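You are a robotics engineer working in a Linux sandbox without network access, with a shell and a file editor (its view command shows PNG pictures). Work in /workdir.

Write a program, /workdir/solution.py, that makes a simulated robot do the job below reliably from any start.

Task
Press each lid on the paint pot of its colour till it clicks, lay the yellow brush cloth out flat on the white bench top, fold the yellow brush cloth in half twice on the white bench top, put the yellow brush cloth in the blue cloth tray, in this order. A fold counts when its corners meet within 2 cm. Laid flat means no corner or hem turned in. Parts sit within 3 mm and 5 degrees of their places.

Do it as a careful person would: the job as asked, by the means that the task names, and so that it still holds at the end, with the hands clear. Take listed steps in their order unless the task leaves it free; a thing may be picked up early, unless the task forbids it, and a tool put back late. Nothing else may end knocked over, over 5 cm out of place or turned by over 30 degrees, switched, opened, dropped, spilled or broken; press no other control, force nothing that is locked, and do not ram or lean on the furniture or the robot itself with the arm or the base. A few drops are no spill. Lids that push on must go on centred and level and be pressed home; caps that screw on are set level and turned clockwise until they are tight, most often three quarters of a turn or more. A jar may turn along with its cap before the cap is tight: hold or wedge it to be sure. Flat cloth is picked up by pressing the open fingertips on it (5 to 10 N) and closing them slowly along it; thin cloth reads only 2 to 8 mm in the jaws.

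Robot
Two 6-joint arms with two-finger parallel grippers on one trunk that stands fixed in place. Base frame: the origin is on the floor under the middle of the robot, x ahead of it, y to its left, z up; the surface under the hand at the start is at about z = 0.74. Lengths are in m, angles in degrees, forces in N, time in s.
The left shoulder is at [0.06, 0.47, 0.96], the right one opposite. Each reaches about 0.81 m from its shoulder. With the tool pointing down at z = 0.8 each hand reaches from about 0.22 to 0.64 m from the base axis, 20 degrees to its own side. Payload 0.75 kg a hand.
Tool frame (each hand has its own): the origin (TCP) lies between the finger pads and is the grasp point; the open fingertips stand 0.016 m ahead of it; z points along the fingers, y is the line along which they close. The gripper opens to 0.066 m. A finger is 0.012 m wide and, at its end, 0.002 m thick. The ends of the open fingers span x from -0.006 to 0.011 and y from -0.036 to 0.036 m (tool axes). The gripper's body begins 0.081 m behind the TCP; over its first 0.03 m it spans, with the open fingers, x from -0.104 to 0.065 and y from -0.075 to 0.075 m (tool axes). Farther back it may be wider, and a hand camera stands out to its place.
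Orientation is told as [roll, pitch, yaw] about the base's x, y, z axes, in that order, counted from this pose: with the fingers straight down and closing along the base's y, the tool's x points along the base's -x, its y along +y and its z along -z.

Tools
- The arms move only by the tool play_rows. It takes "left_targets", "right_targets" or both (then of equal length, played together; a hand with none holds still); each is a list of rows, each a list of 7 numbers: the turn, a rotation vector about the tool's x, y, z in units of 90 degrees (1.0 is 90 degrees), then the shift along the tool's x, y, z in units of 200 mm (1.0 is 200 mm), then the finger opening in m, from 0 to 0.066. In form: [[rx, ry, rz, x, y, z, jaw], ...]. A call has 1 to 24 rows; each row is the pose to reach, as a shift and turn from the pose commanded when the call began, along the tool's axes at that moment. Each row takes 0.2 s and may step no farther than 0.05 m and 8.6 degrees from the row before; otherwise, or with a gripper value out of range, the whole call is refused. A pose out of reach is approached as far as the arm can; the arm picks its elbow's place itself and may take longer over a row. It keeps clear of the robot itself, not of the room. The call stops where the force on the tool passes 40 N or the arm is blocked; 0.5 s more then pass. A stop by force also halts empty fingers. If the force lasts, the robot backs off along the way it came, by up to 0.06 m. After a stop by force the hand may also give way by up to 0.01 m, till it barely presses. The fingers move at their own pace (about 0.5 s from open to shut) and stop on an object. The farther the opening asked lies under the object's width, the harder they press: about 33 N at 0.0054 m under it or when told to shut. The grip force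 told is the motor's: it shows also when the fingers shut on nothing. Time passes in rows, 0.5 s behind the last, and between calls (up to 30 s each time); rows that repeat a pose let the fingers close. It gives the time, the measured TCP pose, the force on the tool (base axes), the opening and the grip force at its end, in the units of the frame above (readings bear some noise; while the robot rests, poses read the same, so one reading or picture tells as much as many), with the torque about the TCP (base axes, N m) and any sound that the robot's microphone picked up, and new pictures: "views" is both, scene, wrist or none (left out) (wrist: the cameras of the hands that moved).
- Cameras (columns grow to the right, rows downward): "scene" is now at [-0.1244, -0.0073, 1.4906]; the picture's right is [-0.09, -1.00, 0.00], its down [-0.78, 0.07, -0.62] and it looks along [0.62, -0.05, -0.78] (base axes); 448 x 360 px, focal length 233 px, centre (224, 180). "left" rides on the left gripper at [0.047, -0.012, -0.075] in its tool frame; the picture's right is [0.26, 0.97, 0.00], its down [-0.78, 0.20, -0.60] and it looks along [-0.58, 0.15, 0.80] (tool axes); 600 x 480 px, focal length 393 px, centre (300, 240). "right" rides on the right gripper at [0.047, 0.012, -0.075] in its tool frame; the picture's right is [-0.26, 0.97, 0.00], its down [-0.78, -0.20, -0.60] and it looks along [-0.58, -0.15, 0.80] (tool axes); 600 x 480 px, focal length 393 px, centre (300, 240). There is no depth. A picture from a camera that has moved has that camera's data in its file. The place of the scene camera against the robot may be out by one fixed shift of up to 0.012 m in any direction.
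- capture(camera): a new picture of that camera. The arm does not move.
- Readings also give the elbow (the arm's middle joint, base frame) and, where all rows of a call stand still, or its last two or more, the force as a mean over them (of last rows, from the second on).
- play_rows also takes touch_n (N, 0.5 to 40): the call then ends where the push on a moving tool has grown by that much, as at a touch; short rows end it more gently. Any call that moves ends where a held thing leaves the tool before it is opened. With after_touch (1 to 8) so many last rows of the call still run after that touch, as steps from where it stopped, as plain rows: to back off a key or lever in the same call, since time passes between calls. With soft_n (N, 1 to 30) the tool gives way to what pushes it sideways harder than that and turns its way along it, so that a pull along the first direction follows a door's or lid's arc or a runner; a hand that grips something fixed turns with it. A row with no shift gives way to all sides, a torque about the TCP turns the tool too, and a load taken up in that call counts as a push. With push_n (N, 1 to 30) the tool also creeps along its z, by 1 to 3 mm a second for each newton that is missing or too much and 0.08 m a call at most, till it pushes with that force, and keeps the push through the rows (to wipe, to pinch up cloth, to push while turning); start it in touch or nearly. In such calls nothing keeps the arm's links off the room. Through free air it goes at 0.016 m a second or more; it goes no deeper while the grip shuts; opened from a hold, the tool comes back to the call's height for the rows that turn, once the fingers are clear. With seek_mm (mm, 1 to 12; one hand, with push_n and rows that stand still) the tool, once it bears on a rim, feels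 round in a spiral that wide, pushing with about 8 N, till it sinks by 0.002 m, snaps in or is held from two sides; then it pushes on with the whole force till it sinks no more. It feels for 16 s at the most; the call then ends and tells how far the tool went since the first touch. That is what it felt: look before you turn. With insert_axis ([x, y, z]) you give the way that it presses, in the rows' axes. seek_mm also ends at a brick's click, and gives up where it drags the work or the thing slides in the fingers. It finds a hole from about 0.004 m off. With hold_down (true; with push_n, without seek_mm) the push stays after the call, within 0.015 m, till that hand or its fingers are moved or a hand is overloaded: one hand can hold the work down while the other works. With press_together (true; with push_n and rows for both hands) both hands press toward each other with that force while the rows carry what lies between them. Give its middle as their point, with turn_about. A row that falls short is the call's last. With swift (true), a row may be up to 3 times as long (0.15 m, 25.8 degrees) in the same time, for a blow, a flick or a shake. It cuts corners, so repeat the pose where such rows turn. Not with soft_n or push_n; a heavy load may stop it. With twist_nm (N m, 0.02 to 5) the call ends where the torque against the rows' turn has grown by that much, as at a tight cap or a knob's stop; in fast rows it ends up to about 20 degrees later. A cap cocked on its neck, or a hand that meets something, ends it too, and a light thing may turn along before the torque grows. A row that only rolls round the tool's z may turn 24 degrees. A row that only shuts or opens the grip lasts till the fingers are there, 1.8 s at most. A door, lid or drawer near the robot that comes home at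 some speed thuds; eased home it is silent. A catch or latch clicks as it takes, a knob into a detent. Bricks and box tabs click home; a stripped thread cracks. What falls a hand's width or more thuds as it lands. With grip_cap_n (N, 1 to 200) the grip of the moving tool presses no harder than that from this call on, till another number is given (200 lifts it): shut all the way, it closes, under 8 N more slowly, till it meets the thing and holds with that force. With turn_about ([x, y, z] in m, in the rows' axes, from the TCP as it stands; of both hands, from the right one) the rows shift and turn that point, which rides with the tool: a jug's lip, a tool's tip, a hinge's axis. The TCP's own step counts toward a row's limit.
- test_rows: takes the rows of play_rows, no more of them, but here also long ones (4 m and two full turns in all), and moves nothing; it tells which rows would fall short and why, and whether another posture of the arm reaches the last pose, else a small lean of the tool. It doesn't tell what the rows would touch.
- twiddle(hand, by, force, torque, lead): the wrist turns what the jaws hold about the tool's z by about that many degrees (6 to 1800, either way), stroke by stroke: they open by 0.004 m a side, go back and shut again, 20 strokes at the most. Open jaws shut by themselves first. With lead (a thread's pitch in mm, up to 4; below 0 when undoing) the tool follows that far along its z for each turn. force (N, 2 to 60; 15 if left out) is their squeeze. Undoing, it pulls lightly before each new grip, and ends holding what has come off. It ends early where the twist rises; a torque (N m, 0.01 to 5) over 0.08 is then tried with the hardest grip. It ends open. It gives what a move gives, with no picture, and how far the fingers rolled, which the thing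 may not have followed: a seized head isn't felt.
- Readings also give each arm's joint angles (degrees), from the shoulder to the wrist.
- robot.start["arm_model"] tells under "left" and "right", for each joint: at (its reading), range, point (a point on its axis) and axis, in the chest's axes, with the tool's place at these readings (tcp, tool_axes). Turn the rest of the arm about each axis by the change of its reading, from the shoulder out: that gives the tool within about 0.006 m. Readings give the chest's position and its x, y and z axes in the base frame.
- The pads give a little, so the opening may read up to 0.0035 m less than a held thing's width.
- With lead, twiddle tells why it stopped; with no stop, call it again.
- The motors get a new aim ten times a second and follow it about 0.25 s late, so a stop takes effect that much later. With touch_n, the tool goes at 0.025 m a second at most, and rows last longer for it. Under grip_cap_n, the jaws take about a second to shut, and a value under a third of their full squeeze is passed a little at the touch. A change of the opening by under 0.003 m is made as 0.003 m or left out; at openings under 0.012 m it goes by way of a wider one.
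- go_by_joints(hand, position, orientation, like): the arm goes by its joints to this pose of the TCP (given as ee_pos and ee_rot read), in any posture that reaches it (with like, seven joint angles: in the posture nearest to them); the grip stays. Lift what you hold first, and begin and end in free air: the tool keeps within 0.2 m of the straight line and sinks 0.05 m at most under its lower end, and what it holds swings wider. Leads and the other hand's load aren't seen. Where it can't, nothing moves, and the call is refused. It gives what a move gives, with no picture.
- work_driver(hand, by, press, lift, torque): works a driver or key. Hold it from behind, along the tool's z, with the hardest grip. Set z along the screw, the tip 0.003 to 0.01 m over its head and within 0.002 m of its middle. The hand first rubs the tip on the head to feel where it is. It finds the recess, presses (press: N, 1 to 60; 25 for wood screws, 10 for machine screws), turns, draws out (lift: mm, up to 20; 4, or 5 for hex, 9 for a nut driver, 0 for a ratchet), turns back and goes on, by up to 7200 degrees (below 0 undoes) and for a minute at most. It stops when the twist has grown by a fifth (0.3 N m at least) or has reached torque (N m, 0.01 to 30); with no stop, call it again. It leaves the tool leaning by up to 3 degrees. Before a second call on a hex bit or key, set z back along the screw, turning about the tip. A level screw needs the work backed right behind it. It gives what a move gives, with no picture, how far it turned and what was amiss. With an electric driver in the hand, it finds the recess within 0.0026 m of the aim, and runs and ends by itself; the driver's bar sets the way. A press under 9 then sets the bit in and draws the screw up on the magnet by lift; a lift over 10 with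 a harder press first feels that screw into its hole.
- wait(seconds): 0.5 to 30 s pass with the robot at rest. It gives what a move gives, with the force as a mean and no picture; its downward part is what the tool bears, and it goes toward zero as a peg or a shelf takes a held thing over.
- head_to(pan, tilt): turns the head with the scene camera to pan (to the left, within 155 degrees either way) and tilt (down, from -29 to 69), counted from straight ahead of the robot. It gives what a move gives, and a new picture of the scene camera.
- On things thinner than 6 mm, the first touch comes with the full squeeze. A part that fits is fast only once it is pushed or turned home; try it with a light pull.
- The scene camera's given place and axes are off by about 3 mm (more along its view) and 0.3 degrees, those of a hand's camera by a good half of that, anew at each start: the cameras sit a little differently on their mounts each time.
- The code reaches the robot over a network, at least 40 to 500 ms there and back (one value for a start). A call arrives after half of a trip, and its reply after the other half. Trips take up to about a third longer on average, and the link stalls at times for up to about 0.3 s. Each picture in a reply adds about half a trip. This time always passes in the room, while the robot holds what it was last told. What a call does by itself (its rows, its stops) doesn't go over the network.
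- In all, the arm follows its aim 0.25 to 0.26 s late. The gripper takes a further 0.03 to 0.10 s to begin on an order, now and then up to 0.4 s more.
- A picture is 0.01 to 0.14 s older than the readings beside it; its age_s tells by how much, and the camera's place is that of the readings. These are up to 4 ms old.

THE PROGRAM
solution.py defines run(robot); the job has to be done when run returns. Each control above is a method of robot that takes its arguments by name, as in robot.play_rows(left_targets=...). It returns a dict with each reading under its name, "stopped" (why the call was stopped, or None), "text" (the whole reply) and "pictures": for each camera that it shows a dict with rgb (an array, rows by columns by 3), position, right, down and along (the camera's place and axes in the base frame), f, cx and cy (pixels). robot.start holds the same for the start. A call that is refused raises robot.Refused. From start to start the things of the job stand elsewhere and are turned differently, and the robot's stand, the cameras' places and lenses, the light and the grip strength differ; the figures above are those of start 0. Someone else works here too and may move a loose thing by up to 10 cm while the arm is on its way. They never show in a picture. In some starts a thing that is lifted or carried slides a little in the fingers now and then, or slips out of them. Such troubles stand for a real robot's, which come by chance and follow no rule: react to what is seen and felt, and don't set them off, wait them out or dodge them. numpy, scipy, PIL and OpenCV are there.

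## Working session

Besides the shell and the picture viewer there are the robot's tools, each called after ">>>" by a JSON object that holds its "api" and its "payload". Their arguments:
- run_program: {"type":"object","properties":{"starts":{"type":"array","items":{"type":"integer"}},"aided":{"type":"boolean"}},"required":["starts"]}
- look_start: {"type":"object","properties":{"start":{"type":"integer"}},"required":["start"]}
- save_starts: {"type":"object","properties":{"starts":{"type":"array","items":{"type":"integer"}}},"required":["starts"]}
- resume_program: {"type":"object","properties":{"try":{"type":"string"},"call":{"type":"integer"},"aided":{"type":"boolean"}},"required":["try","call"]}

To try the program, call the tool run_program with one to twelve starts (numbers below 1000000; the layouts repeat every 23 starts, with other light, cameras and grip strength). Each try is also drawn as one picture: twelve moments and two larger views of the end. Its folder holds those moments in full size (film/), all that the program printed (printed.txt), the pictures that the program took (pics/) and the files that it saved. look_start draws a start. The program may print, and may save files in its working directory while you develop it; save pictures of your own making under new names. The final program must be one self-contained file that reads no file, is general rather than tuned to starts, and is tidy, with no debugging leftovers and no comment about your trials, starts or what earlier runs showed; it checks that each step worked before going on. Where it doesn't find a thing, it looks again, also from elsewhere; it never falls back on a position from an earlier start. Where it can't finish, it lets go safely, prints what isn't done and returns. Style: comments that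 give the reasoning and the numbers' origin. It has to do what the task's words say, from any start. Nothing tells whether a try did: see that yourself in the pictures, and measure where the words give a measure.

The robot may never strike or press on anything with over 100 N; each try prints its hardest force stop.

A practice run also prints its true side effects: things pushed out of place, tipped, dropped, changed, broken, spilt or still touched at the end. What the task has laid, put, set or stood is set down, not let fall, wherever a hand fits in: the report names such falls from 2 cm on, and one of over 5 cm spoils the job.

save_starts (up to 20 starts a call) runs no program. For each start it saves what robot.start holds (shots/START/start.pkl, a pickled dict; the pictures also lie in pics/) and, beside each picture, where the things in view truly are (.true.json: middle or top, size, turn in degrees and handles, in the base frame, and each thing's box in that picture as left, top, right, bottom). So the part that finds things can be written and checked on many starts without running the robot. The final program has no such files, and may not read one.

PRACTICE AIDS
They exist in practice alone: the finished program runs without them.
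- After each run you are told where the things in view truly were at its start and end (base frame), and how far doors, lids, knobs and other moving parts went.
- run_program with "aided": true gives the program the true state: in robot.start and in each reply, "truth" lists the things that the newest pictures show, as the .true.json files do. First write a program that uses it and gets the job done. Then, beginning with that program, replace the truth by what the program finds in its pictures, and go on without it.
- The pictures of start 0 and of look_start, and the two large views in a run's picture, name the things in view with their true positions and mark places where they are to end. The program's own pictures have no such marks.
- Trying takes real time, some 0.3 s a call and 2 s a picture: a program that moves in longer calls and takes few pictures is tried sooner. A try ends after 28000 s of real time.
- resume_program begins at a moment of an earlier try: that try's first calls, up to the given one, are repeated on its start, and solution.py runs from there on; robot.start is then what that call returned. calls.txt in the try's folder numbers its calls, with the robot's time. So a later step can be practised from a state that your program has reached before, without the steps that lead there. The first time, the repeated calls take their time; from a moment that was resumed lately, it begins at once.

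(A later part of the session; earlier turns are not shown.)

```bash
cd /workdir && cat src/57_room.py src/60_unfold.py
```

```text
# ---------------------------------------------------------------- room on the bench
# The cloth is spread in a lane between the board and the tray that is hardly wider than itself.
# What stands in that lane is slid aside, and put back at the end.

PITCH, STRIP_END = 0.06, 0.03   # from pot to pot, and from an end pot's middle to the strip's end
BOARD_LEVEL, BOARD_LENGTH = 0.749, 0.26
TRAY_FLOOR, TRAY_RIM, TRAY_SIZE = 0.744, 0.764, np.array([0.23, 0.29])


def uncover_pots(rig):
    """Find lids and pots, after dragging the heaped cloth off the strip if it lies on it.
    Returns them, and the pictures."""
    for drags_left in (3, 2, 1, 0):
        pictures = survey(rig)
        lids, pots = lids_and_pots(pictures)
        with suppress(Setback):
            outline = look_at_cloth(rig, -0.05)
            # A pot that doesn't show may be under the cloth, next to one that does.
            reach = 0.028 + PITCH * (len(pots) < len(COLOURS))
            if drags_left and any(norm((outline.points - pot.top)[:, :2]).min() < reach for pot in pots.values()):
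                drag(rig, {rig.right: stroke(rig.right, None, [(outline.widest(), outline.widest() - 0.07 * LEFT)])})
                park(rig, rig.right)
                continue
        park(rig, rig.right)
        return lids, pots, pictures


def board_edge(rig, pictures):
    """The y of the board's right edge; if no board shows from anywhere, none is in the way."""
    for aside in (-0.06, 0.04, None):
        board = box_in(pictures, is_wood, BOARD_LEVEL, (-0.1, 0.55))
        if aside is None or board is not None and abs(np.ptp(board[:, 1]) - BOARD_LENGTH) < 0.04:
            return np.inf if board is None else board[:, 1].min()
        pictures = pictures + survey(rig, aside)
        park(rig, rig.left)


class Tray:
    """The tray, as the right hand sees it from the front and from the left."""

    def __init__(self, rig):
        arm, self.pictures = rig.right, []
        for hand in rig.arms:
            park(rig, hand)
        corners = box_in([rig.look()], is_blue, TRAY_RIM, (-0.8, 0.0))
        for yaws in ((0, -90), (-45, 45), (60, -20)):
            middle = at_height(arm.aimed[0] + 0.12 * AHEAD if corners is None else corners.mean(0), 1.04)
            # The camera looks past the fingers at what lies 0.2 m ahead of them.
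            self.pictures += look_from(rig, arm, [(middle - 0.19 * heading(yaw), tool_axes(yaw, -10, yaw)) for yaw in yaws])
            corners = box_in(self.pictures, is_blue, TRAY_RIM, (-0.8, 0.0))
            if has_size(corners, TRAY_SIZE, 0.03):
                break
        else:
            raise Setback("the tray isn't seen")
        self.middle, self.left_end = corners.mean(0), corners[:, 1].max()
        short = min(np.diff(corners[:3], axis=0), key=norm)
        self.rightward = unit(short) * -np.sign(short[1])   # along its short sides

    def inside(self, points):
        """How far points lie inside the rim; below 0 outside."""
        offsets = (points - self.middle) @ np.array([self.rightward, np.cross(UP, self.rightward)]).T
        return (TRAY_SIZE / 2 - abs(offsets)).min(-1)

    def push(self, rig, distance):
        """Slide it to the right, or back, by its right wall; two spread fingertips keep it from turning."""
        arm, way = rig.right, np.sign(distance) * self.rightward
        wall = at_height(self.middle + TRAY_SIZE[0] / 2 * self.rightward, TRAY_FLOOR + 0.008)
        rig.travel(arm, wall - 0.03 * way, tool_axes(bearing(-self.rightward)), OVER_ALL, OPEN)
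        end = wall + (abs(distance) - 0.01) * way   # the fingers' and the wall's thickness
        rig.move({arm: [Way(end), Way(end - 0.01 * way), Way(at_height(end - 0.01 * way, OVER_ALL))]}, speed=0.04)


class Room:
    """The lane, and what has been moved to make it."""

    def __init__(self, pots, board):
        self.pots, self.board = pots, board
        self.strip_shift = np.zeros(3)
        self.tray = self.tray_home = None

    @property
    def strip_end(self):
        return min(pot.top[1] for pot in self.pots.values()) - STRIP_END

    @property
    def left(self):
        return min(self.board, self.strip_end)

    @property
    def lane(self):
        """The y of its middle. It leaves 3 cm beside the cloth, whose left edge the right hand has to reach."""
        return min(self.left - SHORT / 2 - 0.03, -0.085)

    def is_clear(self, points, margin=0.015):
        """Whether fingertips along these points stay off the strip and the tray's rim."""
        off_pots = all(norm((points - pot.top)[:, :2]).min() > 0.045 for pot in self.pots.values())
        return off_pots and abs(self.tray.inside(points)).min() > margin

    def slide_strip(self, rig, shift):
        """Lead it by a lid near its middle; lifting by 1 mm spares the board the arm's weight."""
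        arm = rig.left
        colour, pot = sorted(self.pots.items(), key=lambda item: item[1].top[1])[-2]
        park(rig, rig.right)
        for _ in range(3):
            lid = measure_lid(rig, arm, colour, Round(LID, pot.top + LID_SINK * pot.axis, pot.axis))
            if lid and grip_lid(rig, arm, lid, np.eye(3), -90, self.pots.values(), 0.001) is not None:
                break
        else:
            raise Setback("the strip of pots couldn't be moved")
        start = arm.position
        rig.shift(arm, shift, speed=0.05)
        moved = at_height(arm.position - start, 0) * holds_lid(arm)
        let_go(rig, arm)
        park(rig, arm)
        self.strip_shift += moved
        for pot in self.pots.values():
            pot.top = pot.top + moved

    def clear(self, rig):
        if self.board - 0.2 < self.strip_end < self.board - 0.02:
            # Along itself till it ends with the board, and 1 cm in from the board's far edge.
            self.slide_strip(rig, (self.board + 0.005 - self.strip_end) * LEFT - 0.01 * AHEAD)
        for pushes_left in (2, 1, 0):
            try:
                self.tray = Tray(rig)
            except Setback:
                if self.tray is None:
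                    raise
                return   # the cloth lies over it
            self.tray_home = self.tray.middle if self.tray_home is None else self.tray_home
            lack = self.tray.left_end - (self.lane - SHORT / 2 - 0.075)
            if lack < 0.012 or not pushes_left:
                return
            self.tray.push(rig, lack)

    def restore(self, rig):
        """Slide back what has come 3 cm or more off its place."""
        if norm(self.strip_shift) > 0.03:   # 1 cm short, for it may have been about to tip off the board
            self.slide_strip(rig, 0.01 * unit(self.strip_shift) - self.strip_shift)
        for _ in range(2):
            off = 0.0 if self.tray is None else (self.tray.middle - self.tray_home) @ self.tray.rightward
            if off > 0.03:
                self.tray.push(rig, 0.005 - off)
                self.tray = Tray(rig)


# ---------------------------------------------------------------- from a heap to the corners of a short side

TAIL_LEVEL = 0.89                      # a level hand at this height clears the pots
HANG = np.array([0.45, -0.03, 1.37])   # both hands reach under this, and the cloth hangs free
DIAGONAL = 0.41                        # opposite corners hang 0.43 m or more apart, neighbours 0.39 at most
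# Ways to offer the jaws to a hanging corner. They grip only over the last 2.5 cm of the fingers.
OFFERS = ((0, 0.016, 0.025), (40, 0.014, 0.033), (0, 0.006, 0.038), (-30, 0.014, 0.033))


def corner_grips(arm, tip, inward):
    """The poses that close along a corner's diagonal, the outer finger on its very tip."""
    point = tip + (OPEN / 2 + 0.004) * inward
    outward = arm.outward(point)
    yaw = outward + wrap(bearing(inward) + 90 - outward, 180)
    return grips(arm, point, yaw + np.array([0, 15, -15, 30, -30]))


def pick_up(rig, outline, room, tip_number):
    """Pinch the heap at one of its sharpest tips, which mostly are corners of the cloth. Layers that were
    folded together hang together, though; without a `tip_number` the top one alone is pinched, lightly
    and well inside. Returns the arm that holds it."""
    inner = outline.points[np.argsort(-outline.depth)[:2000:200]]
    places = [(point - OPEN / 2 * way, way) for point in inner for way in (outline.ahead, outline.across)]
    force, raised = 4.0, LAYER * min(1 / outline.share - 1, 3)
    if tip_number is not None:
        places, force, raised = outline.tips()[tip_number:2] + places, 7.0, 0.0
    holds = ((arm, pose) for tip, inward in places for arm in (rig.arms if tip[1] > 0.03 else rig.arms[::-1])
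             for pose in itertools.islice(corner_grips(arm, tip, inward), 1)
             if room.is_clear(pose[0] + np.outer(np.linspace(-0.035, 0.035, 5), pose[1][:, 1])))
    for arm, (position, axes) in itertools.islice(holds, 4):
        park(rig, rig.other(arm))
        pinch(rig, {arm: (position + raised * UP, axes)}, force)
        if holding(arm):
            return arm
    raise Setback("the cloth can't be pinched up")


def sight_tail(rig, arm):
    """The line from this hand's camera to the lowest cloth that shows, or None; and whether
    the cloth ends there, rather than behind a finger or at the picture's edge."""
    picture = rig.look(arm)
    pixels = np.argwhere(largest(cloth_pixels(picture)[0]))[:, ::-1]
    if len(pixels) < 300:
        return None, False
    rays = unit(picture.rays(pixels))
    lowest = rays[:, 2] < rays[:, 2].min() + 0.004
    u, v = pixels[lowest].mean(0).round().astype(int)
    covered = grow(np.pad(picture.hidden(), 1, constant_values=1), 5)[v + 1, u + 1]
    return (picture.position, unit(rays[lowest].mean(0))), not covered


def tail_view(arm, tail, aside):
    """The pose from which the camera, under the fingers, is level with `tail`."""
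    aside *= -arm.sign
    return tail - 0.19 * heading(arm.outward(tail) + aside), facing(arm, tail, 68, aside)


def meeting_point(lines, top):
    """Where the lines of sight meet; if they don't tell, straight under `top`."""
    across = [np.eye(3) - np.outer(ray, ray) for _, ray in lines] + [0.002 * np.diag([1, 1, 0])]
    through = [origin for origin, _ in lines] + [top]
    return np.linalg.solve(sum(across), sum(a @ p for a, p in zip(across, through)))


def hang(rig, arm, height):
    position = at_height(HANG, height)
    rig.go(arm, position, facing(arm, position), speed=0.2)
    still_held(arm)


def find_tail(rig, holder, aside):
    """Bring the lowest point of the cloth that hangs from `holder` level with the other hand's
    camera, and sight it from two sides."""
    arm = rig.other(holder)
    for _ in range(5):
        line = sight_tail(rig, arm)[0]
        if line is None:   # a short tail hangs above the picture
            hang(rig, holder, max(holder.position[2] - 0.13, 1.02))
            continue
        tail = meeting_point([line], holder.position)
        hang(rig, holder, np.clip(holder.position[2] + TAIL_LEVEL - tail[2], 1.02, HANG[2]))
        lines = []
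        for angle in (0, aside) if aside else (28, 0):
            rig.go(arm, *tail_view(arm, at_height(tail, TAIL_LEVEL), angle))
            line, whole = sight_tail(rig, arm)
            lines += [line] * whole
        if len(lines) == 2:
            return meeting_point(lines, holder.position)
    raise Setback("the hanging cloth isn't seen")


def take_tail(rig, holder, aside, within, overlap):
    """With the other hand, grip the lowest point of the cloth that hangs from `holder`: `within` behind
    the fingertips and `overlap` past them. Returns how far that point is from the holder's fingertips."""
    arm, tail = rig.other(holder), find_tail(rig, holder, aside)
    length = norm(tail - holder.position)
    if tail[2] < TAIL_LEVEL - 0.04:
        raise Setback("the cloth hangs too low")
    # Fingers that come from the side push the cloth away, so it is lowered in between them.
    way = heading(arm.outward(tail) - arm.sign * aside)
    under = tail - 0.022 * UP + within * way
    rig.move({arm: [Way(under - 0.12 * way, facing(arm, tail, 80, -arm.sign * aside), OPEN), Way(under)]})
    rig.shift(holder, -(0.022 + overlap) * UP, speed=0.1)
    rig.go(arm, jaw=0.0)
    return length


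def side_by_side(rig, holder, length, lane):
    """Bring up the hand that has just taken the tail, with slack in the cloth."""
    arm, half = rig.other(holder), np.clip(0.35 * length, 0.045, 0.105)
    places = {hand: np.array([HANG[0], lane + hand.sign * half, 1.03]) for hand in rig.arms}
    rig.move({arm: [Way(places[arm], facing(arm, places[arm], 80))],
              holder: [Way(places[holder] + half * UP, facing(holder, places[holder]))]}, 0.2)
    return places


def hand_over(rig, holder, length, lane):
    """Leave the cloth to the hand that has taken its tail."""
    arm = rig.other(holder)
    places = side_by_side(rig, holder, length, lane)
    if length > 0.27:
        # Cloth that falls on the pots snags there, so it is let go of high up, if it is
        # long enough for the other hand to turn its fingers down first.
        rig.swing(arm, places[arm] + 0.12 * UP, facing(arm, places[arm], 20))
        rig.move({hand: [Way(places[hand] + 0.3 * UP, facing(hand, places[hand]))] for hand in rig.arms}, 0.2)
    still_held(arm)
    rig.go(holder, jaw=OPEN)
    rig.go(holder, [0.36, 0.3 * holder.sign, 1.2], tool_axes(), speed=0.2)
    if length <= 0.27:
        rig.swing(arm, places[arm] + 0.15 * UP, facing(arm, places[arm], 20))
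    hang(rig, arm, HANG[2])
    park(rig, holder)


def hold_diagonal(rig, holder, lane):
    """From a hold anywhere on the cloth to two opposite corners: the lowest point of a hanging
    cloth is a corner, and the lowest under a corner is the opposite one. Returns their distance."""
    rig.rise(holder, 1.0)
    hang(rig, holder, HANG[2])
    # The first hold may be on an edge, from which the cloth hangs almost as long as from a corner.
    for enough in (DIAGONAL + 0.03, DIAGONAL, DIAGONAL, DIAGONAL):
        arm = rig.other(holder)
        view = tail_view(arm, at_height(HANG, TAIL_LEVEL + 0.025), 0)
        rig.swing(arm, *view)   # the wrist has to bend the other way, which it can only by its joints
        rig.wait()
        for aside, within, overlap in OFFERS:
            length = take_tail(rig, holder, aside, within, overlap)
            if holding(arm, 0.0006):
                break
            rig.move({arm: [Way(jaw=OPEN), Way(*tail_view(arm, arm.aimed[0] + 0.04 * UP, aside)), Way(*view)]})
            rig.shift(holder, 0.05 * UP)
        else:
            raise Setback("the hanging corner escapes the fingers")
        if length > enough:
            places = side_by_side(rig, holder, length, lane)
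            rig.swing(arm, places[arm] + 0.12 * UP, facing(arm, places[arm], 20))
            still_held(*rig.arms)
            return length
        hand_over(rig, holder, length, lane)
        holder = arm
    raise Setback("no two opposite corners were found")


def shake(rig, middle, apart, give):
    slack, taut = (middle, abreast(rig, apart - give, 25)), (middle, abreast(rig, apart, 25))
    lead(rig, taut)
    lead(rig, slack, taut, slack, taut, speed=0.7, swift=True)
    still_held(*rig.arms)


def lay_flaps(rig, length, lane):
    """The other two corners hang from the stretched diagonal as flaps. Trail them onto the bench.
    Returns the tip of the left one, which shares a short side with the left hand, and the way into it."""
    taut = abreast(rig, length)
    for _ in range(3):
        shake(rig, [0.4, lane, 1.06], length + 0.005, 0.2)
        lead(rig, ([0.28, lane, 1.01], taut), ([0.52, lane, 0.84], taut))
        still_held(*rig.arms)
        points = spots(largest(cloth_plan([rig.look()])[0]))
        # By the cloth's proportions it lies 0.085 m left of the middle and trails by 0.1 m or more.
        flap = points[(abs(points[:, 1] - lane - 0.085) < 0.055) & (points[:, 0] < 0.5)]
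        if len(flap) > 500:
            return tip_of(flap, -AHEAD)
    raise Setback("the cloth's free corners don't hang down")


def hold_short_side(rig, length, lane):
    """From the diagonal to the two ends of a short side."""
    tip, inward = lay_flaps(rig, length, lane)
    arm = rig.right
    # The corner that is let go of goes away from the flap, so as not to fall on it.
    rig.shift(arm, 0.06 * AHEAD + 0.06 * LEFT - 0.02 * UP)
    lift_off(rig, arm, jaw=OPEN)
    rig.go(rig.left, axes=side_on(rig.left, 35))
    for _ in range(3):
        position, axes = first(corner_grips(arm, tip, inward))
        rig.travel(arm, position - 0.15 * axes[:, 2] + 0.05 * axes[:, 0], axes, OVER_ALL, OPEN)
        points = spots(cloth_plan([rig.look(arm)])[0])
        points = points[norm(points - tip) < 0.08]
        if len(points) < 100:
            raise Setback("a corner isn't where it was")
        tip, inward = tip_of(points, -inward)
        pinch(rig, {arm: first(corner_grips(arm, tip, inward))})
        if holding(arm, 0.0006):
            break
    still_held(*rig.arms)
```

```bash
cd /workdir && cat src/70_flat.py src/90_run.py; cat dev/xf.py dev/xe.py dev/x25.py dev/T.py dev/xu.py dev/xt.py dev/x23.py
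```

```text
# ---------------------------------------------------------------- laying the cloth flat

BENCH_EDGE = 0.21   # x of the bench's front edge
NEAR_EDGE = 0.272   # where the cloth's near edge is laid


def stretch(rig, middle):
    """Draw the hands apart till the cloth between them is taut; the soft wrists then give by
    about 3 mm for each newton. Returns their distance."""
    for apart in np.arange(0.18, SHORT, 0.025):
        lead(rig, (middle, abreast(rig, apart, 25)), speed=0.2)
        span = norm(rig.left.position - rig.right.position)
        if span < apart - 0.008:
            break
    return span + 0.01


def lay_out(rig, lane):
    """Lift the held short side till the cloth hangs free, shake down what lies over it,
    lay the cloth from far to near, and let go of it at the bench's edge."""
    lead(rig, ([0.4, lane, 0.98], abreast(rig, 0.18, 25)), speed=0.2)
    apart = stretch(rig, [0.4, lane, 1.2])
    shake(rig, [0.4, lane, 1.2], apart + 0.01, 0.11)
    stance = abreast(rig, apart)
    lay(rig, stance, [0.675, lane], [0.27, lane], LONG - 0.05)
    lead(rig, ([0.232, lane, BENCH_Z + 0.02], turned(stance, turn(np.radians(28) * LEFT))), speed=0.08)
    lift_off(rig, *rig.arms, jaw=OPEN)


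def take_near_end(rig, outline):
    """Pinch the hem at both near corners, the outer finger just on the cloth."""
    along = unit(outline.corner(-1, 1) - outline.corner(-1, -1))
    inward = np.cross(along, UP)
    points = {arm: outline.corner(-1, arm.sign) + (OPEN / 2 + 0.003) * inward - arm.sign * 0.014 * along
              for arm in rig.arms}
    deeper = max(0.0, ROBOT_FRONT + 0.078 - min(point[0] for point in points.values()))
    pinch(rig, {arm: grip_along(arm, points[arm] + deeper * inward, inward) for arm in rig.arms})
    still_held(*rig.arms)


def across_at(outline, x):
    """For each side, points of the cloth at this x, from its edge to its middle."""
    ys = outline.points[(abs(outline.points[:, 0] - x) < PLAN.step) & (outline.depth > 0.02), 1]
    if not len(ys):
        raise Setback("the cloth doesn't reach the bench's edge")
    return {1: np.linspace([x, ys.max(), 0], [x, ys.mean() + 0.06, 0], 4),
            -1: np.linspace([x, ys.min(), 0], [x, ys.mean() - 0.06, 0], 4)}


def hang_over_edge(rig, outline, room):
    """Slide the near end over the bench's edge, where it hangs out straight. Two thirds of the
    cloth's length stay on top and hold it there. Returns how far it was moved."""
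    far = min(outline.corner(1, side)[0] for side in (1, -1))
    total = max(far - (BENCH_EDGE + 2 / 3 * LONG), 0.0)
    count, moved = int(np.ceil(total / 0.1)), 0.0
    for _ in range(count):   # a longer piece would ruck up ahead of the fingers
        step = total / count
        points = across_at(outline, BENCH_EDGE + 0.02 + step + moved)
        drag(rig, {arm: stroke(arm, room, [(point + (farther - moved) * AHEAD, point + (farther - moved - step) * AHEAD)
                                           for farther in (0, 0.025, 0.05) for point in points[arm.sign]])
                   for arm in rig.arms})
        moved += step
    return moved


def draw_back(rig, outline, room, moved):
    """Draw the cloth by its far corners to its place in the lane."""
    tips, lane = {side: outline.corner(1, side) - moved * AHEAD for side in (1, -1)}, room.lane
    along = unit(tips[1] - tips[-1])
    half = min(norm(tips[1] - tips[-1]), SHORT) / 2 + 0.009   # the soft arms then keep the far hem taut
    places = [*itertools.product((0.025, 0.05, 0.08), (0.03, 0.045, 0.06, 0.08, 0.1)), (0.025, 0.15), (0.025, 0.2)]
    drag(rig, {arm: stroke(arm, room, [(tips[arm.sign] + back * np.cross(UP, along) - arm.sign * inset * along,
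                                        np.array([NEAR_EDGE + LONG - back, lane + arm.sign * (half - inset), 0]))
                                       for inset, back in places])
               for arm in rig.arms})


def is_ready(outline, lane):
    """Whether it lies flat, and in its place in the lane."""
    off = outline.points.mean(0)[:2] - [NEAR_EDGE + LONG / 2, lane]
    room_for_hands = min(outline.corner(-1, side)[0] for side in (1, -1)) > ROBOT_FRONT + 0.072
    return outline.is_flat() and abs(outline.yaw) < 8 and norm(off) < 0.035 and room_for_hands


def straighten(rig, outline, room):
    """Hang the rumpled near end over the edge and draw it back; once more if it alone is still at fault."""
    for _ in range(2):
        draw_back(rig, outline, room, hang_over_edge(rig, outline, room))
        outline = look_at_cloth(rig, room.lane)
        if outline.is_flat() or not outline.whole_end(1):
            break
    return outline


def spread(rig, room, attempt, layered):
    """One go at laying the cloth flat from however it lies. Returns its outline.

    Laid down by a short side, the trailing end comes out straight and the held end rumpled; that one is
    then straightened over the bench's edge. A corner that was held twisted leaves a flap along the side;
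    for that the cloth is taken by its near end and laid again. Creases that outlast this call for a new start."""
    lane = room.lane
    outline = look_at_cloth(rig, lane)
    if not outline.is_flat() or attempt % 3 == 2:
        holder = pick_up(rig, outline, room, None if layered or attempt % 4 == 2 else int(attempt % 4 == 3))
        hold_short_side(rig, hold_diagonal(rig, holder, lane), lane)
        for relays_left in (1, 0):
            lay_out(rig, lane)
            outline = look_at_cloth(rig, lane)
            if outline.share < 0.72:   # a flap this wide doesn't hang out
                break
            outline = straighten(rig, outline, room)
            if outline.is_flat() or not relays_left or outline.width(-1) < SHORT - 0.04:
                break
            take_near_end(rig, outline)
    for _ in range(2):
        if outline.is_flat() and not is_ready(outline, lane):
            draw_back(rig, outline, room, 0.0)
            outline = look_at_cloth(rig, lane)
    if not is_ready(outline, lane):
        raise Setback("the cloth doesn't lie flat")
    return outline


# ---------------------------------------------------------------- the job

STEPS = ("lids pressed on the pots", "cloth laid flat", "cloth folded twice", "cloth put in the tray")
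TIME_LIMIT = 3000   # s; one go at the cloth takes about 400


def do_cloth(rig, room, done):
    """Whatever goes wrong with the cloth, the remedy is to spread it out afresh."""
    for attempt in itertools.count():
        layered = len(done) > 1
        del done[1:]
        try:
            room.clear(rig)
            outline = spread(rig, room, attempt, layered)
            done.append(STEPS[1])
            outline = fold_first(rig, outline, room.lane)
            check_fold(outline, (LONG / 2 - 0.002, SHORT + 0.002), 80)
            outline = fold_second(rig, turn_half_fold(rig, outline, room), room.lane)
            check_fold(outline, (SHORT / 2 + 0.002, LONG / 2), 400)
            done.append(STEPS[2])
            put_in_tray(rig, bring_to_tray(rig, outline, room), room)
            return done.append(STEPS[3])
        except Setback:
            if rig.reply["t"] > TIME_LIMIT or attempt == 20:
                raise
            put_down(rig, room.lane)


def run(robot):
    rig, room, done = Rig(robot), None, []
    try:
        calibrate(rig)
        lids, pots, pictures = uncover_pots(rig)
        close_pots(rig, lids, pots)
        done.append(STEPS[0])
        room = Room(pots, board_edge(rig, pictures))
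        do_cloth(rig, room, done)
    except (Setback, robot.Refused) as trouble:
        print(f"Not done: {', '.join(STEPS[len(done):])} ({trouble}).")
    put_down(rig, room.lane if room else 0.0)
    if room:
        try:
            room.restore(rig)
        except (Setback, robot.Refused) as trouble:
            print(f"Not done: strip and tray slid back to their places ({trouble}).")
        put_down(rig, room.lane)
TRAYS={0: [0.457, -0.447], 1: [0.461, -0.383], 2: [0.418, -0.507], 3: [0.431, -0.383], 4: [0.448, -0.339], 5: [0.449, -0.436], 6: [0.447, -0.472], 7: [0.453, -0.508], 8: [0.435, -0.346], 9: [0.421, -0.414], 10: [0.432, -0.369], 11: [0.461, -0.425], 12: [0.441, -0.393], 13: [0.452, -0.467], 14: [0.419, -0.444], 15: [0.428, -0.404], 16: [0.439, -0.505], 17: [0.418, -0.404], 18: [0.451, -0.487], 19: [0.448, -0.418], 20: [0.447, -0.302], 21: [0.454, -0.452], 22: [0.421, -0.439]}

def layout(): return min(TRAYS,key=lambda s:norm(np.array(TRAYS[s])-PX.truth['cloth tray']['top'][:2]))
F={}
def mm(v): return (np.asarray(v)*1000).round().astype(int)
def note(t,hands=(),look=True):
    """corner offsets in the cloth's own frame (toward the open end, toward its first left), mm; layers bottom to top"""
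    if look: peek(t,hands)
    o=own()[F['I']]; z=mm(o[:,2]-BENCH_Z); R=turn(np.radians(F['rot'])*UP)
    if F['stage']==1:
        F['err']=max(norm(o[1]-o[0]),norm(o[2]-o[3])); F['flat']=max(norm((o[1]-o[0])[:2]),norm((o[2]-o[3])[:2]))
        say('F1',t,'L',mm((o[1]-o[0])@R)[:2],'R',mm((o[2]-o[3])@R)[:2],'z',z,'max %.0f/%.0f'%(F['flat']*1000,F['err']*1000),'base %.0f'%(norm(o[0]-o[3])*1000),'open',cloth()['lies_open'],'top',cloth()['top_z'])
    else:
        F['err']=norm(o[:,None]-o).max(); F['flat']=norm((o[:,None]-o)[...,:2]).max()
        say('F2',t,*[mm((o[k]-o[0])@R)[:2] for k in(1,2,3)],'z',z,'max %.0f/%.0f'%(F['flat']*1000,F['err']*1000),'at',mm(o[0][:2]),'open',cloth()['lies_open'],'top',cloth()['top_z'])
def begin_folds():
    o=own(); c=o-o.mean(0)
    F['I']=[int(np.argmax(c@[e,s,0])) for e,s in((1,1),(-1,1),(-1,-1),(1,-1))]; F['stage']=1; F['rot']=0   # bottom L, top L, top R, bottom R
_te=take_edge
def take_edge(rig,edges,*a,**k):
    o0=own(); pin=_te(rig,edges,*a,**k); peek('pinched',edges); o=own()[F['I']]
    for arm,(p,w) in edges.items():
        near=norm(o-arm.position)<.1
        say('EDGE',arm.side,'pin %.3f'%pin,'from tip (in,aside,up)',*[mm((c-arm.position)@np.array([w,np.cross(UP,w),UP]).T) for c in o[near]])
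    say('   moved',*[mm(v)[:2] for v in (own()-o0)[F['I']]]); return pin
_fc=far_corners
def far_corners(rig,lane):
    PX.tag='ahead'; c=_fc(rig,lane); rig.look(); PX.tag=''; o=own()[F['I']]
    say('AHEAD',*[mm(v[:2]) for v in c.values()],'true',*[mm(v[:2]) for v in o[[0,3]]]); return c
_ro=roll_out
def roll_out(rig,places,way,layers):
    note('held',places); say('   tips',*[mm(a.position-BENCH_Z*UP) for a in places]); _ro(rig,places,way,layers)
def follow(name,rot=None,stage=None):
    f=globals()[name]
    def g(rig,outline,*a):
        if name=='fold_first': begin_folds()
        if stage: F['stage']=stage
        PX.did=name; o=f(rig,outline,*a)
        if rot is not None: F['rot']=rot+o.yaw
        note(name,look=False); return o
    globals()[name]=g
follow('fold_first',0); follow('turn_half_fold',-90); follow('fold_second',None,2); follow('bring_to_tray',0)
def cloth(): return PX.truth['yellow brush cloth']
def own(): return np.array(cloth()['own_corners'])
def dists():
    o=own(); return (1000*np.array([norm(o[i]-o[j]) for i,j in((0,1),(1,2),(2,3),(3,0),(0,2),(1,3))])).round()
def tstate():
    try: return ['open',cloth()['lies_open'],'d',dists(),'top',cloth()['top_z']]
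    except KeyError: return []
def peek(t,hands=()):
    old=PX.__dict__.get('tag',''); PX.tag=t
    for a in hands: RIG[0].look(a)
    RIG[0].look(); PX.tag=old
def trect(t):
    c=np.array(t.get('centre',t.get('top'))); return np.array([c+i*heading(t['yaw'])*t['size'][0]/2+j*heading(t['yaw']+90)*t['size'][1]/2 for i,j in((1,1),(1,-1),(-1,-1),(-1,1))])
_lac=look_at_cloth
def look_at_cloth(rig,lane):
    old=PX.__dict__.get('tag',''); fr=traceback.extract_stack()[-2]; PX.tag=fr.name+':'+PX.__dict__.get('did',''); o=_lac(rig,lane)
    say('OUT',PX.tag,'share %.2f'%o.share,(o.size*1000).round(),'yaw %.0f'%o.yaw,'gaps '+' '.join('%.0f'%(o.gap(*k)*1000) for k in o.meetings),*(['seams',o.seams()] if re.search('fold|bring',fr.name) else []),'FLAT' if o.is_flat() else '',*tstate()); PX.tag=old; PX.did=''; return o
_pinch=pinch
def pinch(rig,holds,*a,**k):
    who=traceback.extract_stack()[-2].name
    _pinch(rig,holds,*a,**k); say('PINCH',who,[round(a.width*1000,1) for a in holds])
_init_s=Setback.__init__
def _sb(s,*a):
    _init_s(s,*a); st=[f.name for f in traceback.extract_stack()[:-1] if f.name not in('g','run','main','<module>','call')]
    say('SETBACK',*a,'<'.join(st[::-1][:5]))
Setback.__init__=_sb
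def did(names):
    for name in names.split():
        def wrapf(f,name=name):
            def g(*a,**k):
                r=f(*a,**k); PX.did=name; return r
            return g
        globals()[name]=wrapf(globals()[name])
did('lay_out draw_back put_down')
_tt=take_tail
def take_tail(rig,holder,*a):
    PX.tag='tail'; r=_tt(rig,holder,*a); PX.tag=''; arm=rig.other(holder)
    try: d=[norm(own()-h.position).min() for h in(holder,)]
    except KeyError: d=''
    PX.tag='taken'; rig.look(arm); PX.tag=''
    say('TAIL',arm.side,a[0],'%.3f'%r,'w %.1f %.1f'%(holder.width*1000,arm.width*1000)); return r
_lay=lay
def lay(rig,stance,start,end,length,*a):
    say('LAY w',[round(a.width*1000,1) for a in stance]); return _lay(rig,stance,start,end,length,*a)
_tray=Tray.__init__
def _tray2(s,rig):
    old=PX.__dict__.get('tag',''); PX.tag='tray'; _tray(s,rig); PX.tag=old; t=PX.truth.get('cloth tray')
    say('TRAY',s.middle[:2],'left %.3f'%s.left_end,'yaw %.0f'%(bearing(s.rightward)+90),len(s.pictures),*(['true',t['top'][:2],'%.3f'%trect(t)[:,1].max(),wrap(t['yaw']-90,180)] if t else []),*tstate())
Tray.__init__=_tray2
trace('lay_flaps')
def truth_room(rig):
    rig.look(); st=PX.truth['paint pot strip']
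    pots={c:Round(POT,np.array(st['centre'])+[0,0,.017]+k*.0595*heading(st['yaw'])) for c,k in zip(COLOURS,(-1.5,-.5,.5,1.5))}
    return Room(pots,trect(PX.truth['paint pot board'])[:,1].min())

_go=Rig.go
def _go2(s,arm,*a,**k):
    if traceback.extract_stack()[-2].name=='take_tail' and k.get('jaw')==0.0: PX.tag='lowered'; s.look(arm)
    _go(s,arm,*a,**k)
Rig.go=_go2
trace('')
def again(rig):
    room=truth_room(rig); o=look_at_cloth(rig,room.lane-.08); t=PX.truth['cloth tray']
    room.tray=Tray.__new__(Tray); room.tray.middle=np.array(t['top']); room.tray.rightward=heading(wrap(t['yaw']-90,180)-90)
    F.update(I=list(np.argsort(own()[:,2])),stage=2,rot=o.yaw); note('begin',look=False); return room,o
def main(robot):
    rig=resumed(robot); room,o=again(rig); arm,tray=rig.right,room.tray; way=tray.rightward
    park(rig,rig.left)
    a,b=o.corner(1,-1),o.corner(-1,-1); e=unit(b-a)
    if T.get('press'):
        for d in (.045,.15):
            p=a+d*e+.012*o.across; ax=tool_axes(bearing(-way)); ax=tool_axes(bearing(e)+90+180*(heading(bearing(e)+90)[1]<0))
            hover(rig,{arm:(on_bench(p,ax)+.012*UP,ax)},OPEN); rig.move({arm:[Way(on_bench(p,ax)+.005*UP),Way(push=-10*UP),Way(push=0*UP),Way(on_bench(p,ax)+.04*UP)]},speed=.04)
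        note('pressed'); o=look_at_cloth(rig,room.lane-.08); park(rig,rig.left); a,b=o.corner(1,-1),o.corner(-1,-1)
    p=a+T['at']*e
    take_edge(rig,{arm:(p,o.across)},4,pins=T.get('pins',(.03,.036,.042)))
    end=tray.middle+(SHORT/4-.025)*way+(p-(a+b)/2); s=arm.aimed[0]; D=(end-s)@way; axes=tool_axes(bearing(way)+90)
    def at(d,h,tilt=0): return Way(at_height(end-d*way,BENCH_Z+h),turn(np.radians(tilt)*np.cross(way,UP))@axes)
    note('pinched D %.3f'%D,look=False)
    for k,w in enumerate(T['path'](D)):
        rig.move({arm:[at(*w)]},speed=T.get('speed',.06)); note('tow%d'%k)
    rig.go(arm,arm.aimed[0]+.025*way,jaw=.05,speed=.04); rig.rise(arm,OVER_ALL); note('opened'); say('TRAY',PX.truth['cloth tray']['top'])
    close_up(rig,room)
T=dict(at=.104,press=1,path=lambda D:[(D-.02,.049),(D-.09,.049),(D-.16,.049),(.03,.049),(0,.014)])
def close_up(rig,room):
    """the corner where the four meet, from the open side"""
    arm=rig.right; k=own().mean(0); yaw=bearing(room.tray.rightward); PX.tag='close'
    look_from(rig,arm,[(k-.13*heading(yaw)+.1*UP-.03*heading(yaw+90),tool_axes(yaw))]); PX.tag=''
V={'tow':'low'}
def tow(rig,end,way):
    arm,axes=rig.right,tool_axes(bearing(way)+90); s=arm.aimed[0]; v=V['tow']; D=(end-s)@way
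    def at(d,h,tilt=0): return Way(at_height(end-d*way,BENCH_Z+h),turn(np.radians(tilt)*np.cross(way,UP))@axes)
    if v=='low': W=[at(D-.02,.049),at(D-.07,.049),at(D-.12,.049),at(D-.16,.049),at(.03,.049),at(0,.014)]
    if v=='lower': W=[at(D-.025,.035),at(D-.07,.035),at(D-.1,.02),at(D-.16,.014),at(.03,.014),at(0,.014)]
    if v=='high': W=[at(D,.08),at(D-.01,.175),at(.135,.175),at(.11,.125),at(.05,.085),at(0,.014)]
    if v=='mid': W=[at(D-.02,.06),at(D-.06,.1),at(D-.12,.1),at(.06,.1),at(.03,.06),at(0,.014)]
    note('pinched',look=True)
    for k,w in enumerate(W):
        rig.move({arm:[w]},speed=.06); note('tow%d'%k,[arm] if k==5 else [])
_lg=let_go_in_tray
def let_go_in_tray(rig,way): _lg(rig,way); note('opened',[rig.right])
def close_up(rig,room):
    """the corner where the four meet, from the open side and from above"""
    arm=rig.right; k=own().mean(0); yaw=bearing(room.tray.rightward); PX.tag='close'
    look_from(rig,arm,[(k-.13*heading(yaw)+.1*UP-.03*heading(yaw+90),tool_axes(yaw)),(k+.12*UP+.03*heading(yaw)-.04*heading(yaw+90),tool_axes(yaw+90,-25,yaw+90))]); PX.tag=''
trace('')
_pu=pick_up
def pick_up(rig,outline,room,n):
    a=_pu(rig,outline,room,n); say('PICK',n,'share %.2f'%outline.share,'w %.1f'%(a.width*1000)); return a
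def passes(*a):
    try: check_fold(*a); say('CHECK ok')
    except Setback: pass
def again(rig):
    room=truth_room(rig); o=look_at_cloth(rig,room.lane-.08); t=PX.truth['cloth tray']
    room.tray=Tray.__new__(Tray); room.tray.middle=np.array(t['top']); room.tray.rightward=heading(wrap(t['yaw']-90,180)-90)
    F.update(I=list(np.argsort(own()[:,2])),stage=2,rot=o.yaw); note('begin',look=False); return room,o
def main(robot):
    global K_INSET
    rig=resumed(robot)
    if rig:
        room,o=again(rig); V['tow']='low'
        try: put_in_tray(rig,o,room)
        finally: note('in tray'); close_up(rig,room)
        return
    CAP[0]=2600
    rig=Rig(robot); quick_calibrate(rig); room=truth_room(rig); k=[0,1,2,5,6,9,11,12,14,15,16,22].index(layout()); cycle=0; layered=False
    for attempt in range(20):
        n=k+5*cycle
        K_INSET=(.045,.065)[n%2]; V['tow']=('low','high','lower')[n//2%3]
        try:
            was,layered=layered,False
            room.clear(rig); o=spread(rig,room,attempt,was); layered=True
            cycle+=1; say('VARIANT',layout(),'K',K_INSET,V['tow'])
            o=fold_first(rig,o,room.lane); passes(o,(LONG/2-.002,SHORT+.002),80)
            if F['flat']>.03: raise Setback('bad fold 1')
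            o=turn_half_fold(rig,o,room)
            o=fold_second(rig,o,room.lane); passes(o,(SHORT/2+.002,LONG/2),400)
            if F['flat']>.05: raise Setback('bad fold 2')
            o=bring_to_tray(rig,o,room)
            try: put_in_tray(rig,o,room)
            finally: note('in tray'); close_up(rig,room)
        except Setback: pass
        except robot.Refused as e: say('REFUSED',e)
        put_down(rig,room.lane)
```

```bash
cd /workdir && cat build.sh dev/proxy.py dev/trace.py dev/sm dev/mkstate.py dev/v17.py dev/v16.py; sed -n 1,40p src/20_calib.py | head -60; grep -n "def park" -A14 src/*.py; grep -n "def look_from" -A14 src/*.py
```

```text
#!/bin/bash
# build.sh final | build.sh dev/xN.py [more files]
cd /workdir
if [ "$1" = final ]; then cat src/*.py > solution.py; else cat src/*.py dev/proxy.py dev/state.py "$@" > solution.py; fi
cat src/*.py > dev/sol.py; python3 -m py_compile solution.py; date


# ==== development only
import pickle, time, builtins, traceback, os
class Proxy:
    def __init__(s,robot):
        s._r=robot; s.start=robot.start; s.Refused=robot.Refused; s.log=[('start',{},dict(robot.start))]; s.truth={}; s.t0=time.time(); s.n=0; s.states={}
        s._note(robot.start)
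    def _note(s,r):
        s.t=r.get('t',getattr(s,'t',0))
        for t in r.get('truth') or []: s.truth[t['name']]=t
    def __getattr__(s,name):
        def call(**kw):
            s.n+=1
            if time.time()-s.t0>CAP[0]: raise TimeUp()
            if RIG: s.states[s.n-1]={a.side:(a.aim,a.command,a.jaw,a.push) for a in RIG[0].arms}
            try: r=getattr(s._r,name)(**kw)
            except s.Refused: s.log.append((name,kw,{})); raise
            s._note(r); d=dict(r)
            if d.get('pictures'): d['pictures']={c:{k:v for k,v in p.items() if k!='rgb'} for c,p in d['pictures'].items()}
            s.log.append((name,kw,d))
            if 'left_ee_pos' in r:
                extra=[x for x in r['text'].split('\n') if not x.startswith(('left','right','t:','chest','head pan','stops so far'))]
                if extra: say('   >>',' | '.join(extra)[:200])
            return r
        return call
LOG=open('log.txt','w'); PX=None; PICS=[]; NOTES=[]
def fmt(a):
    if isinstance(a,np.ndarray): return np.array2string(a,precision=4,suppress_small=True,max_line_width=200).replace('\n','')
    if isinstance(a,(float,np.floating)): return '%.4g'%a
    if isinstance(a,(list,tuple)): return '['+', '.join(fmt(x) for x in a)+']'
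    return str(a)
def say(*a): print('[%d %.0f/%.0f]'%(PX.n,PX.t,time.time()-PX.t0),*map(fmt,a),file=LOG,flush=True)
_look=Rig.look
def _look2(s,arm=None):
    p=_look(s,arm); p.n=PX.n; p.truth={t['name']:t for t in PX.log[-1][2].get('truth') or []}; p.tag=getattr(PX,'__dict__').get('tag','')
    d={k:v for k,v in p.__dict__.items() if k in('focal','centre','told','position','axes','joints','width','tip','tool','n','truth','tag')}
    d['png']=cv2.imencode('.jpg',p.rgb,[1,96,cv2.IMWRITE_JPEG_SAMPLING_FACTOR,cv2.IMWRITE_JPEG_SAMPLING_FACTOR_444])[1]; d['side']=arm.side if arm else 'scene'; PICS.append(d); return p
Rig.look=_look2
def tag(t): PX.tag=t; say('##',t)
def dump():
    if RIG: PX.states[PX.n]={a.side:(a.aim,a.command,a.jaw,a.push) for a in RIG[0].arms}
    out=PICS
    st={k:v for k,v in PX.start.items() if k!='pictures'}
    pickle.dump(dict(pics=out,calls=PX.log[1:],states=PX.states,n0=PX.__dict__.get('n0',0),start=st,notes=NOTES,arms={a.side:(a.error,a.white,a.fingers) for a in RIG[0].arms} if RIG else None),open('log.pkl','wb'))
RIG=[]
_init=Rig.__init__
def _init2(s,r): _init(s,r); RIG.append(s)
Rig.__init__=_init2
JOB=run; CAP=[1e9]
class TimeUp(BaseException): pass
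def run(robot):
    global PX
    PX=Proxy(robot)
    try: main(PX)
    except TimeUp: say('TIME UP'); print('dev time cap')
    except Exception: say(traceback.format_exc()); print(traceback.format_exc().strip().split("\n")[-1][-90:])
    finally:
        import resource; say('end, MB',resource.getrusage(0).ru_maxrss//1024); dump()

def resumed(robot):
    """Rig for a resumed try; STATES comes from dev/mkstate.py. None when the try begins afresh."""
    if robot.start.get('t',1)==0: return None
    import base64,zlib
    r=robot._r.wait(seconds=.5); S=pickle.loads(zlib.decompress(base64.b85decode(STATES)))
    s=min(S,key=lambda s:abs(s['t']-r['t'])+1000*norm(np.array(s['pos'])-np.r_[r['left_ee_pos'],r['right_ee_pos']]))
    robot.start=s['start']; robot.n=s['n']+1; robot.n0=s['n']+1; rig=Rig(robot); rig.take(r); robot._note(r)
    for a in rig.arms:
        a.error,a.white,a.fingers=s['arms'][a.side]
        if s['state']: a.aim,a.command,a.jaw,a.push=s['state'][a.side]
        else: a.aim=a.q.copy(); rig.swing(a,a.position,a.axes)
    say('resumed',s['run'],s['n']); return rig
def short(r):
    if isinstance(r,Round): return '<%s top %s tilt %.0f s%.2f>'%('lid' if r.shape is LID else 'pot',fmt(r.top),r.tilt,r.score)
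    if isinstance(r,dict): return '{'+' '.join('%s:%s'%(getattr(k,'side',k),short(v)) for k,v in r.items())+'}'
    if isinstance(r,(tuple,list)): return '('+' '.join(short(x) for x in r[:8])+')'
    if isinstance(r,np.ndarray) and r.size>12: return 'arr'
    if isinstance(r,Arm): return r.side
    if isinstance(r,Picture): return 'pic%d'%r.n
    s=fmt(r); return '.' if s.startswith('<') else s
def trace(names,args=False):
    for name in names.split():
        def wrapf(f,name=name):
            def g(*a,**k):
                old=PX.__dict__.get('tag',''); PX.tag=name
                if args: say(name+'<-',short(a[1:]))
                r=f(*a,**k); PX.tag=old; say(name,'->',short(r)); return r
            return g
        globals()[name]=wrapf(globals()[name])
def truth_line(*names):
    try:
        RIG[0].look(); say('TRUTH',*[(n,PX.truth[n]['centre'],PX.truth[n].get('tilt')) for n in names if n in PX.truth])
    except Exception as e: say('no truth',e)
#!/bin/bash
# sm RUN starts... : short summaries
r=$1; shift; for s in "$@"; do echo "== $s"; grep -E "${RE:-OUT|etback|HUNG|Error}" /workdir/runs/${r}_start$s/log.txt | sed -E 's/\. / /g; s/\.\]/]/g; s/  +/ /g; s/^\[([0-9]+) ([0-9]+)\/[0-9]+\]/\1 \2s/; s/OUT //' | cut -c1-${N:-130}; done
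# mkstate.py run:call ... -> dev/state.py
import sys,pickle,zlib,base64
S=[]
for a in sys.argv[1:]:
    run,n=a.split(':'); n=int(n); d=pickle.load(open(f'/workdir/runs/{run}/log.pkl','rb')); n0=d.get('n0',0)
    r=[c[2] for c in d['calls'][:n-n0] if 'left_ee_pos' in c[2]][-1]
    st={k:v for k,v in d['start'].items() if k not in('text','truth')}
    S.append(dict(run=run,n=n,t=r['t'],pos=list(r['left_ee_pos'])+list(r['right_ee_pos']),start=st,arms=d['arms'],state=d.get('states',{}).get(n)))
open('/workdir/dev/state.py','w').write('STATES=%r\n'%base64.b85encode(zlib.compress(pickle.dumps(S))))
# zooms round the packet: v17.py COLS HALF CAMS run:tagregex ...
from util import *
import sys
ims=[];lab=[]; H=float(sys.argv[2])
for r in sys.argv[4:]:
    r,tag=r.split(':',1); d=load(r)
    for p in d['pics']:
        t=p.truth.get('yellow brush cloth')
        if p.side[0] in sys.argv[3] and t and re.fullmatch(tag,p.tag):
            o=np.array(t['own_corners']); k=(o.mean(0)*.3+.7*np.array(t['centre'])) if H>.08 else o.mean(0); u,v=p.pixels(k); s=int(H*p.focal/norm(k-p.position))
            if not(0<u<600 and 0<v<480) or s>399: continue
            im=np.pad(p.rgb,((400,400),(400,400),(0,0)))[int(v)+400-s:int(v)+400+s,int(u)+400-s:int(u)+400+s]; z=480/(2*s); im=cv2.resize(im,(480,480),interpolation=cv2.INTER_CUBIC)
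            for c in o: cv2.circle(im,tuple(((p.pixels(c)-[int(u)-s,int(v)-s])*z).astype(int).clip(-999,9999).tolist()),2,(0,0,255),-1)
            ims.append(im); lab.append('%s %d %s %s'%(r[-2:],p.n,p.tag[-12:],p.side[0]))
c=int(sys.argv[1]); sheet(ims,'a',c,1900//c,lab)
from util import *
import sys
ims=[];lab=[]
for r in sys.argv[2:]:
    r,ns=r.split(':'); d=load(r); ns=[int(n) for n in ns.split(',')]
    for p in d['pics']:
        if p.n in ns:
            im=p.rgb.copy(); t=p.truth.get('yellow brush cloth')
            if t:
                for c in np.array(t['own_corners']): cv2.circle(im,tuple(p.pixels(c).astype(int).clip(-999,9999).tolist()),2 if p.side=='scene' else 3,(0,0,255),-1)
            ims.append(im); lab.append('%s %d %s %s'%(r[-2:],p.n,p.tag,p.side[0]))
c=int(sys.argv[1]); sheet(ims,'a',c,1900//c,lab)


# ---------------------------------------------------------------- self-calibration
# The readings are some degrees off, too much for a lid or a level pinch. But the errors
# are fixed during a start, and the bench's grain and paint marks show well. So each hand
# looks at the bench from several poses, and the errors are those that make all the
# pictures agree on where each patch of it lies.

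GRAIN_GRID = Grid(0.25, 0.98, -0.75, 0.6, 0.0015)
PATCH = 16   # half width of a matched patch, in cells
# For the left hand, mirrored for the right: fingertips, the way the camera looks, outward lean.
# They spread every joint's angle and stay 6 cm above all that lies on the bench.
CALIBRATION_POSES = [((0.38, 0.22, 1.00), -10, 0), ((0.54, 0.34, 0.94), -75, 0), ((0.58, 0.17, 0.96), -125, 25),
                     ((0.50, 0.10, 0.91), -15, 25), ((0.36, 0.06, 1.02), 15, 5), ((0.48, 0.00, 0.95), 60, 20),
                     ((0.56, 0.12, 0.93), 85, 25), ((0.46, 0.16, 0.90), 10, 0)]


def grain(picture):
    """The bench's fine texture seen from above, and where it can be trusted."""
    colours = blur(picture.balanced(), 1.5)
    plain = (colours.min(2) > 0.4) & (colours.min(2) > 0.8 * colours.max(2))
    # Small coloured spots are paint marks and welcome; anything larger stands on the bench.
    plain = ~grow(shrink(~plain, 3), 10)
    seen = picture.from_above(plain, GRAIN_GRID) > 0.99
    height = picture.position[2] - BENCH_Z
    seen &= norm((GRAIN_GRID.everywhere() - picture.position)[..., :2]) < 2.2 * height
    weight = seen.astype(np.float32)
    light = picture.from_above(blur(np.log(picture.rgb.astype(np.float32) + 5).mean(2), 0.7), GRAIN_GRID) * weight
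    fine, coarse = (blur(light, sigma) / blur(weight, sigma).clip(1e-3) for sigma in (0.7, 3))
    return np.tanh((fine - coarse) / 0.02) * weight, shrink(seen, PATCH)


def matching_patches(first, second, reach):
    """Cells of patches in one grain plan and of the same patches in another."""
    (a, a_ok), (b, b_ok) = first, second
    edge = PATCH + reach
    rows, columns = np.nonzero((a_ok & b_ok)[edge:-edge:PATCH, edge:-edge:PATCH])
    found = []
    for v, u in zip(rows * PATCH + edge, columns * PATCH + edge):
        score = cv2.matchTemplate(b[v - edge:v + edge + 1, u - edge:u + edge + 1],
src/20_calib.py:104:def park(rig, arm):
src/20_calib.py-105-    """Take an empty hand up and back to its own side, out of the way of the other and of the cameras."""
src/20_calib.py-106-    place = np.array([0.32, 0.42 * arm.sign, 1.02])
src/20_calib.py-107-    if norm(arm.aimed[0] - place) > 0.001:
src/20_calib.py-108-        with suppress(Setback):
src/20_calib.py-109-            rig.rise(arm, 0.9)
src/20_calib.py-110-        rig.swing(arm, place, tool_axes())
src/20_calib.py-111-    if arm.jaw < OPEN:
src/20_calib.py-112-        rig.open(arm)
src/20_calib.py-113-
src/20_calib.py-114-
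src/20_calib.py-115-def look_from(rig, arm, poses):
src/20_calib.py-116-    """Pictures from those of the poses that the hand can get to."""
src/20_calib.py-117-    pictures = []
src/20_calib.py-118-    rig.rise(arm, 0.9)
src/20_calib.py:115:def look_from(rig, arm, poses):
src/20_calib.py-116-    """Pictures from those of the poses that the hand can get to."""
src/20_calib.py-117-    pictures = []
src/20_calib.py-118-    rig.rise(arm, 0.9)
src/20_calib.py-119-    for pose in poses:
src/20_calib.py-120-        try:
src/20_calib.py-121-            rig.swing(arm, *pose)
src/20_calib.py-122-        except Setback:
src/20_calib.py-123-            continue
src/20_calib.py-124-        rig.wait()
src/20_calib.py-125-        pictures.append(rig.look(arm))
src/20_calib.py-126-    return pictures
src/20_calib.py-127-
src/20_calib.py-128-
src/20_calib.py-129-def calibrate(rig):
```

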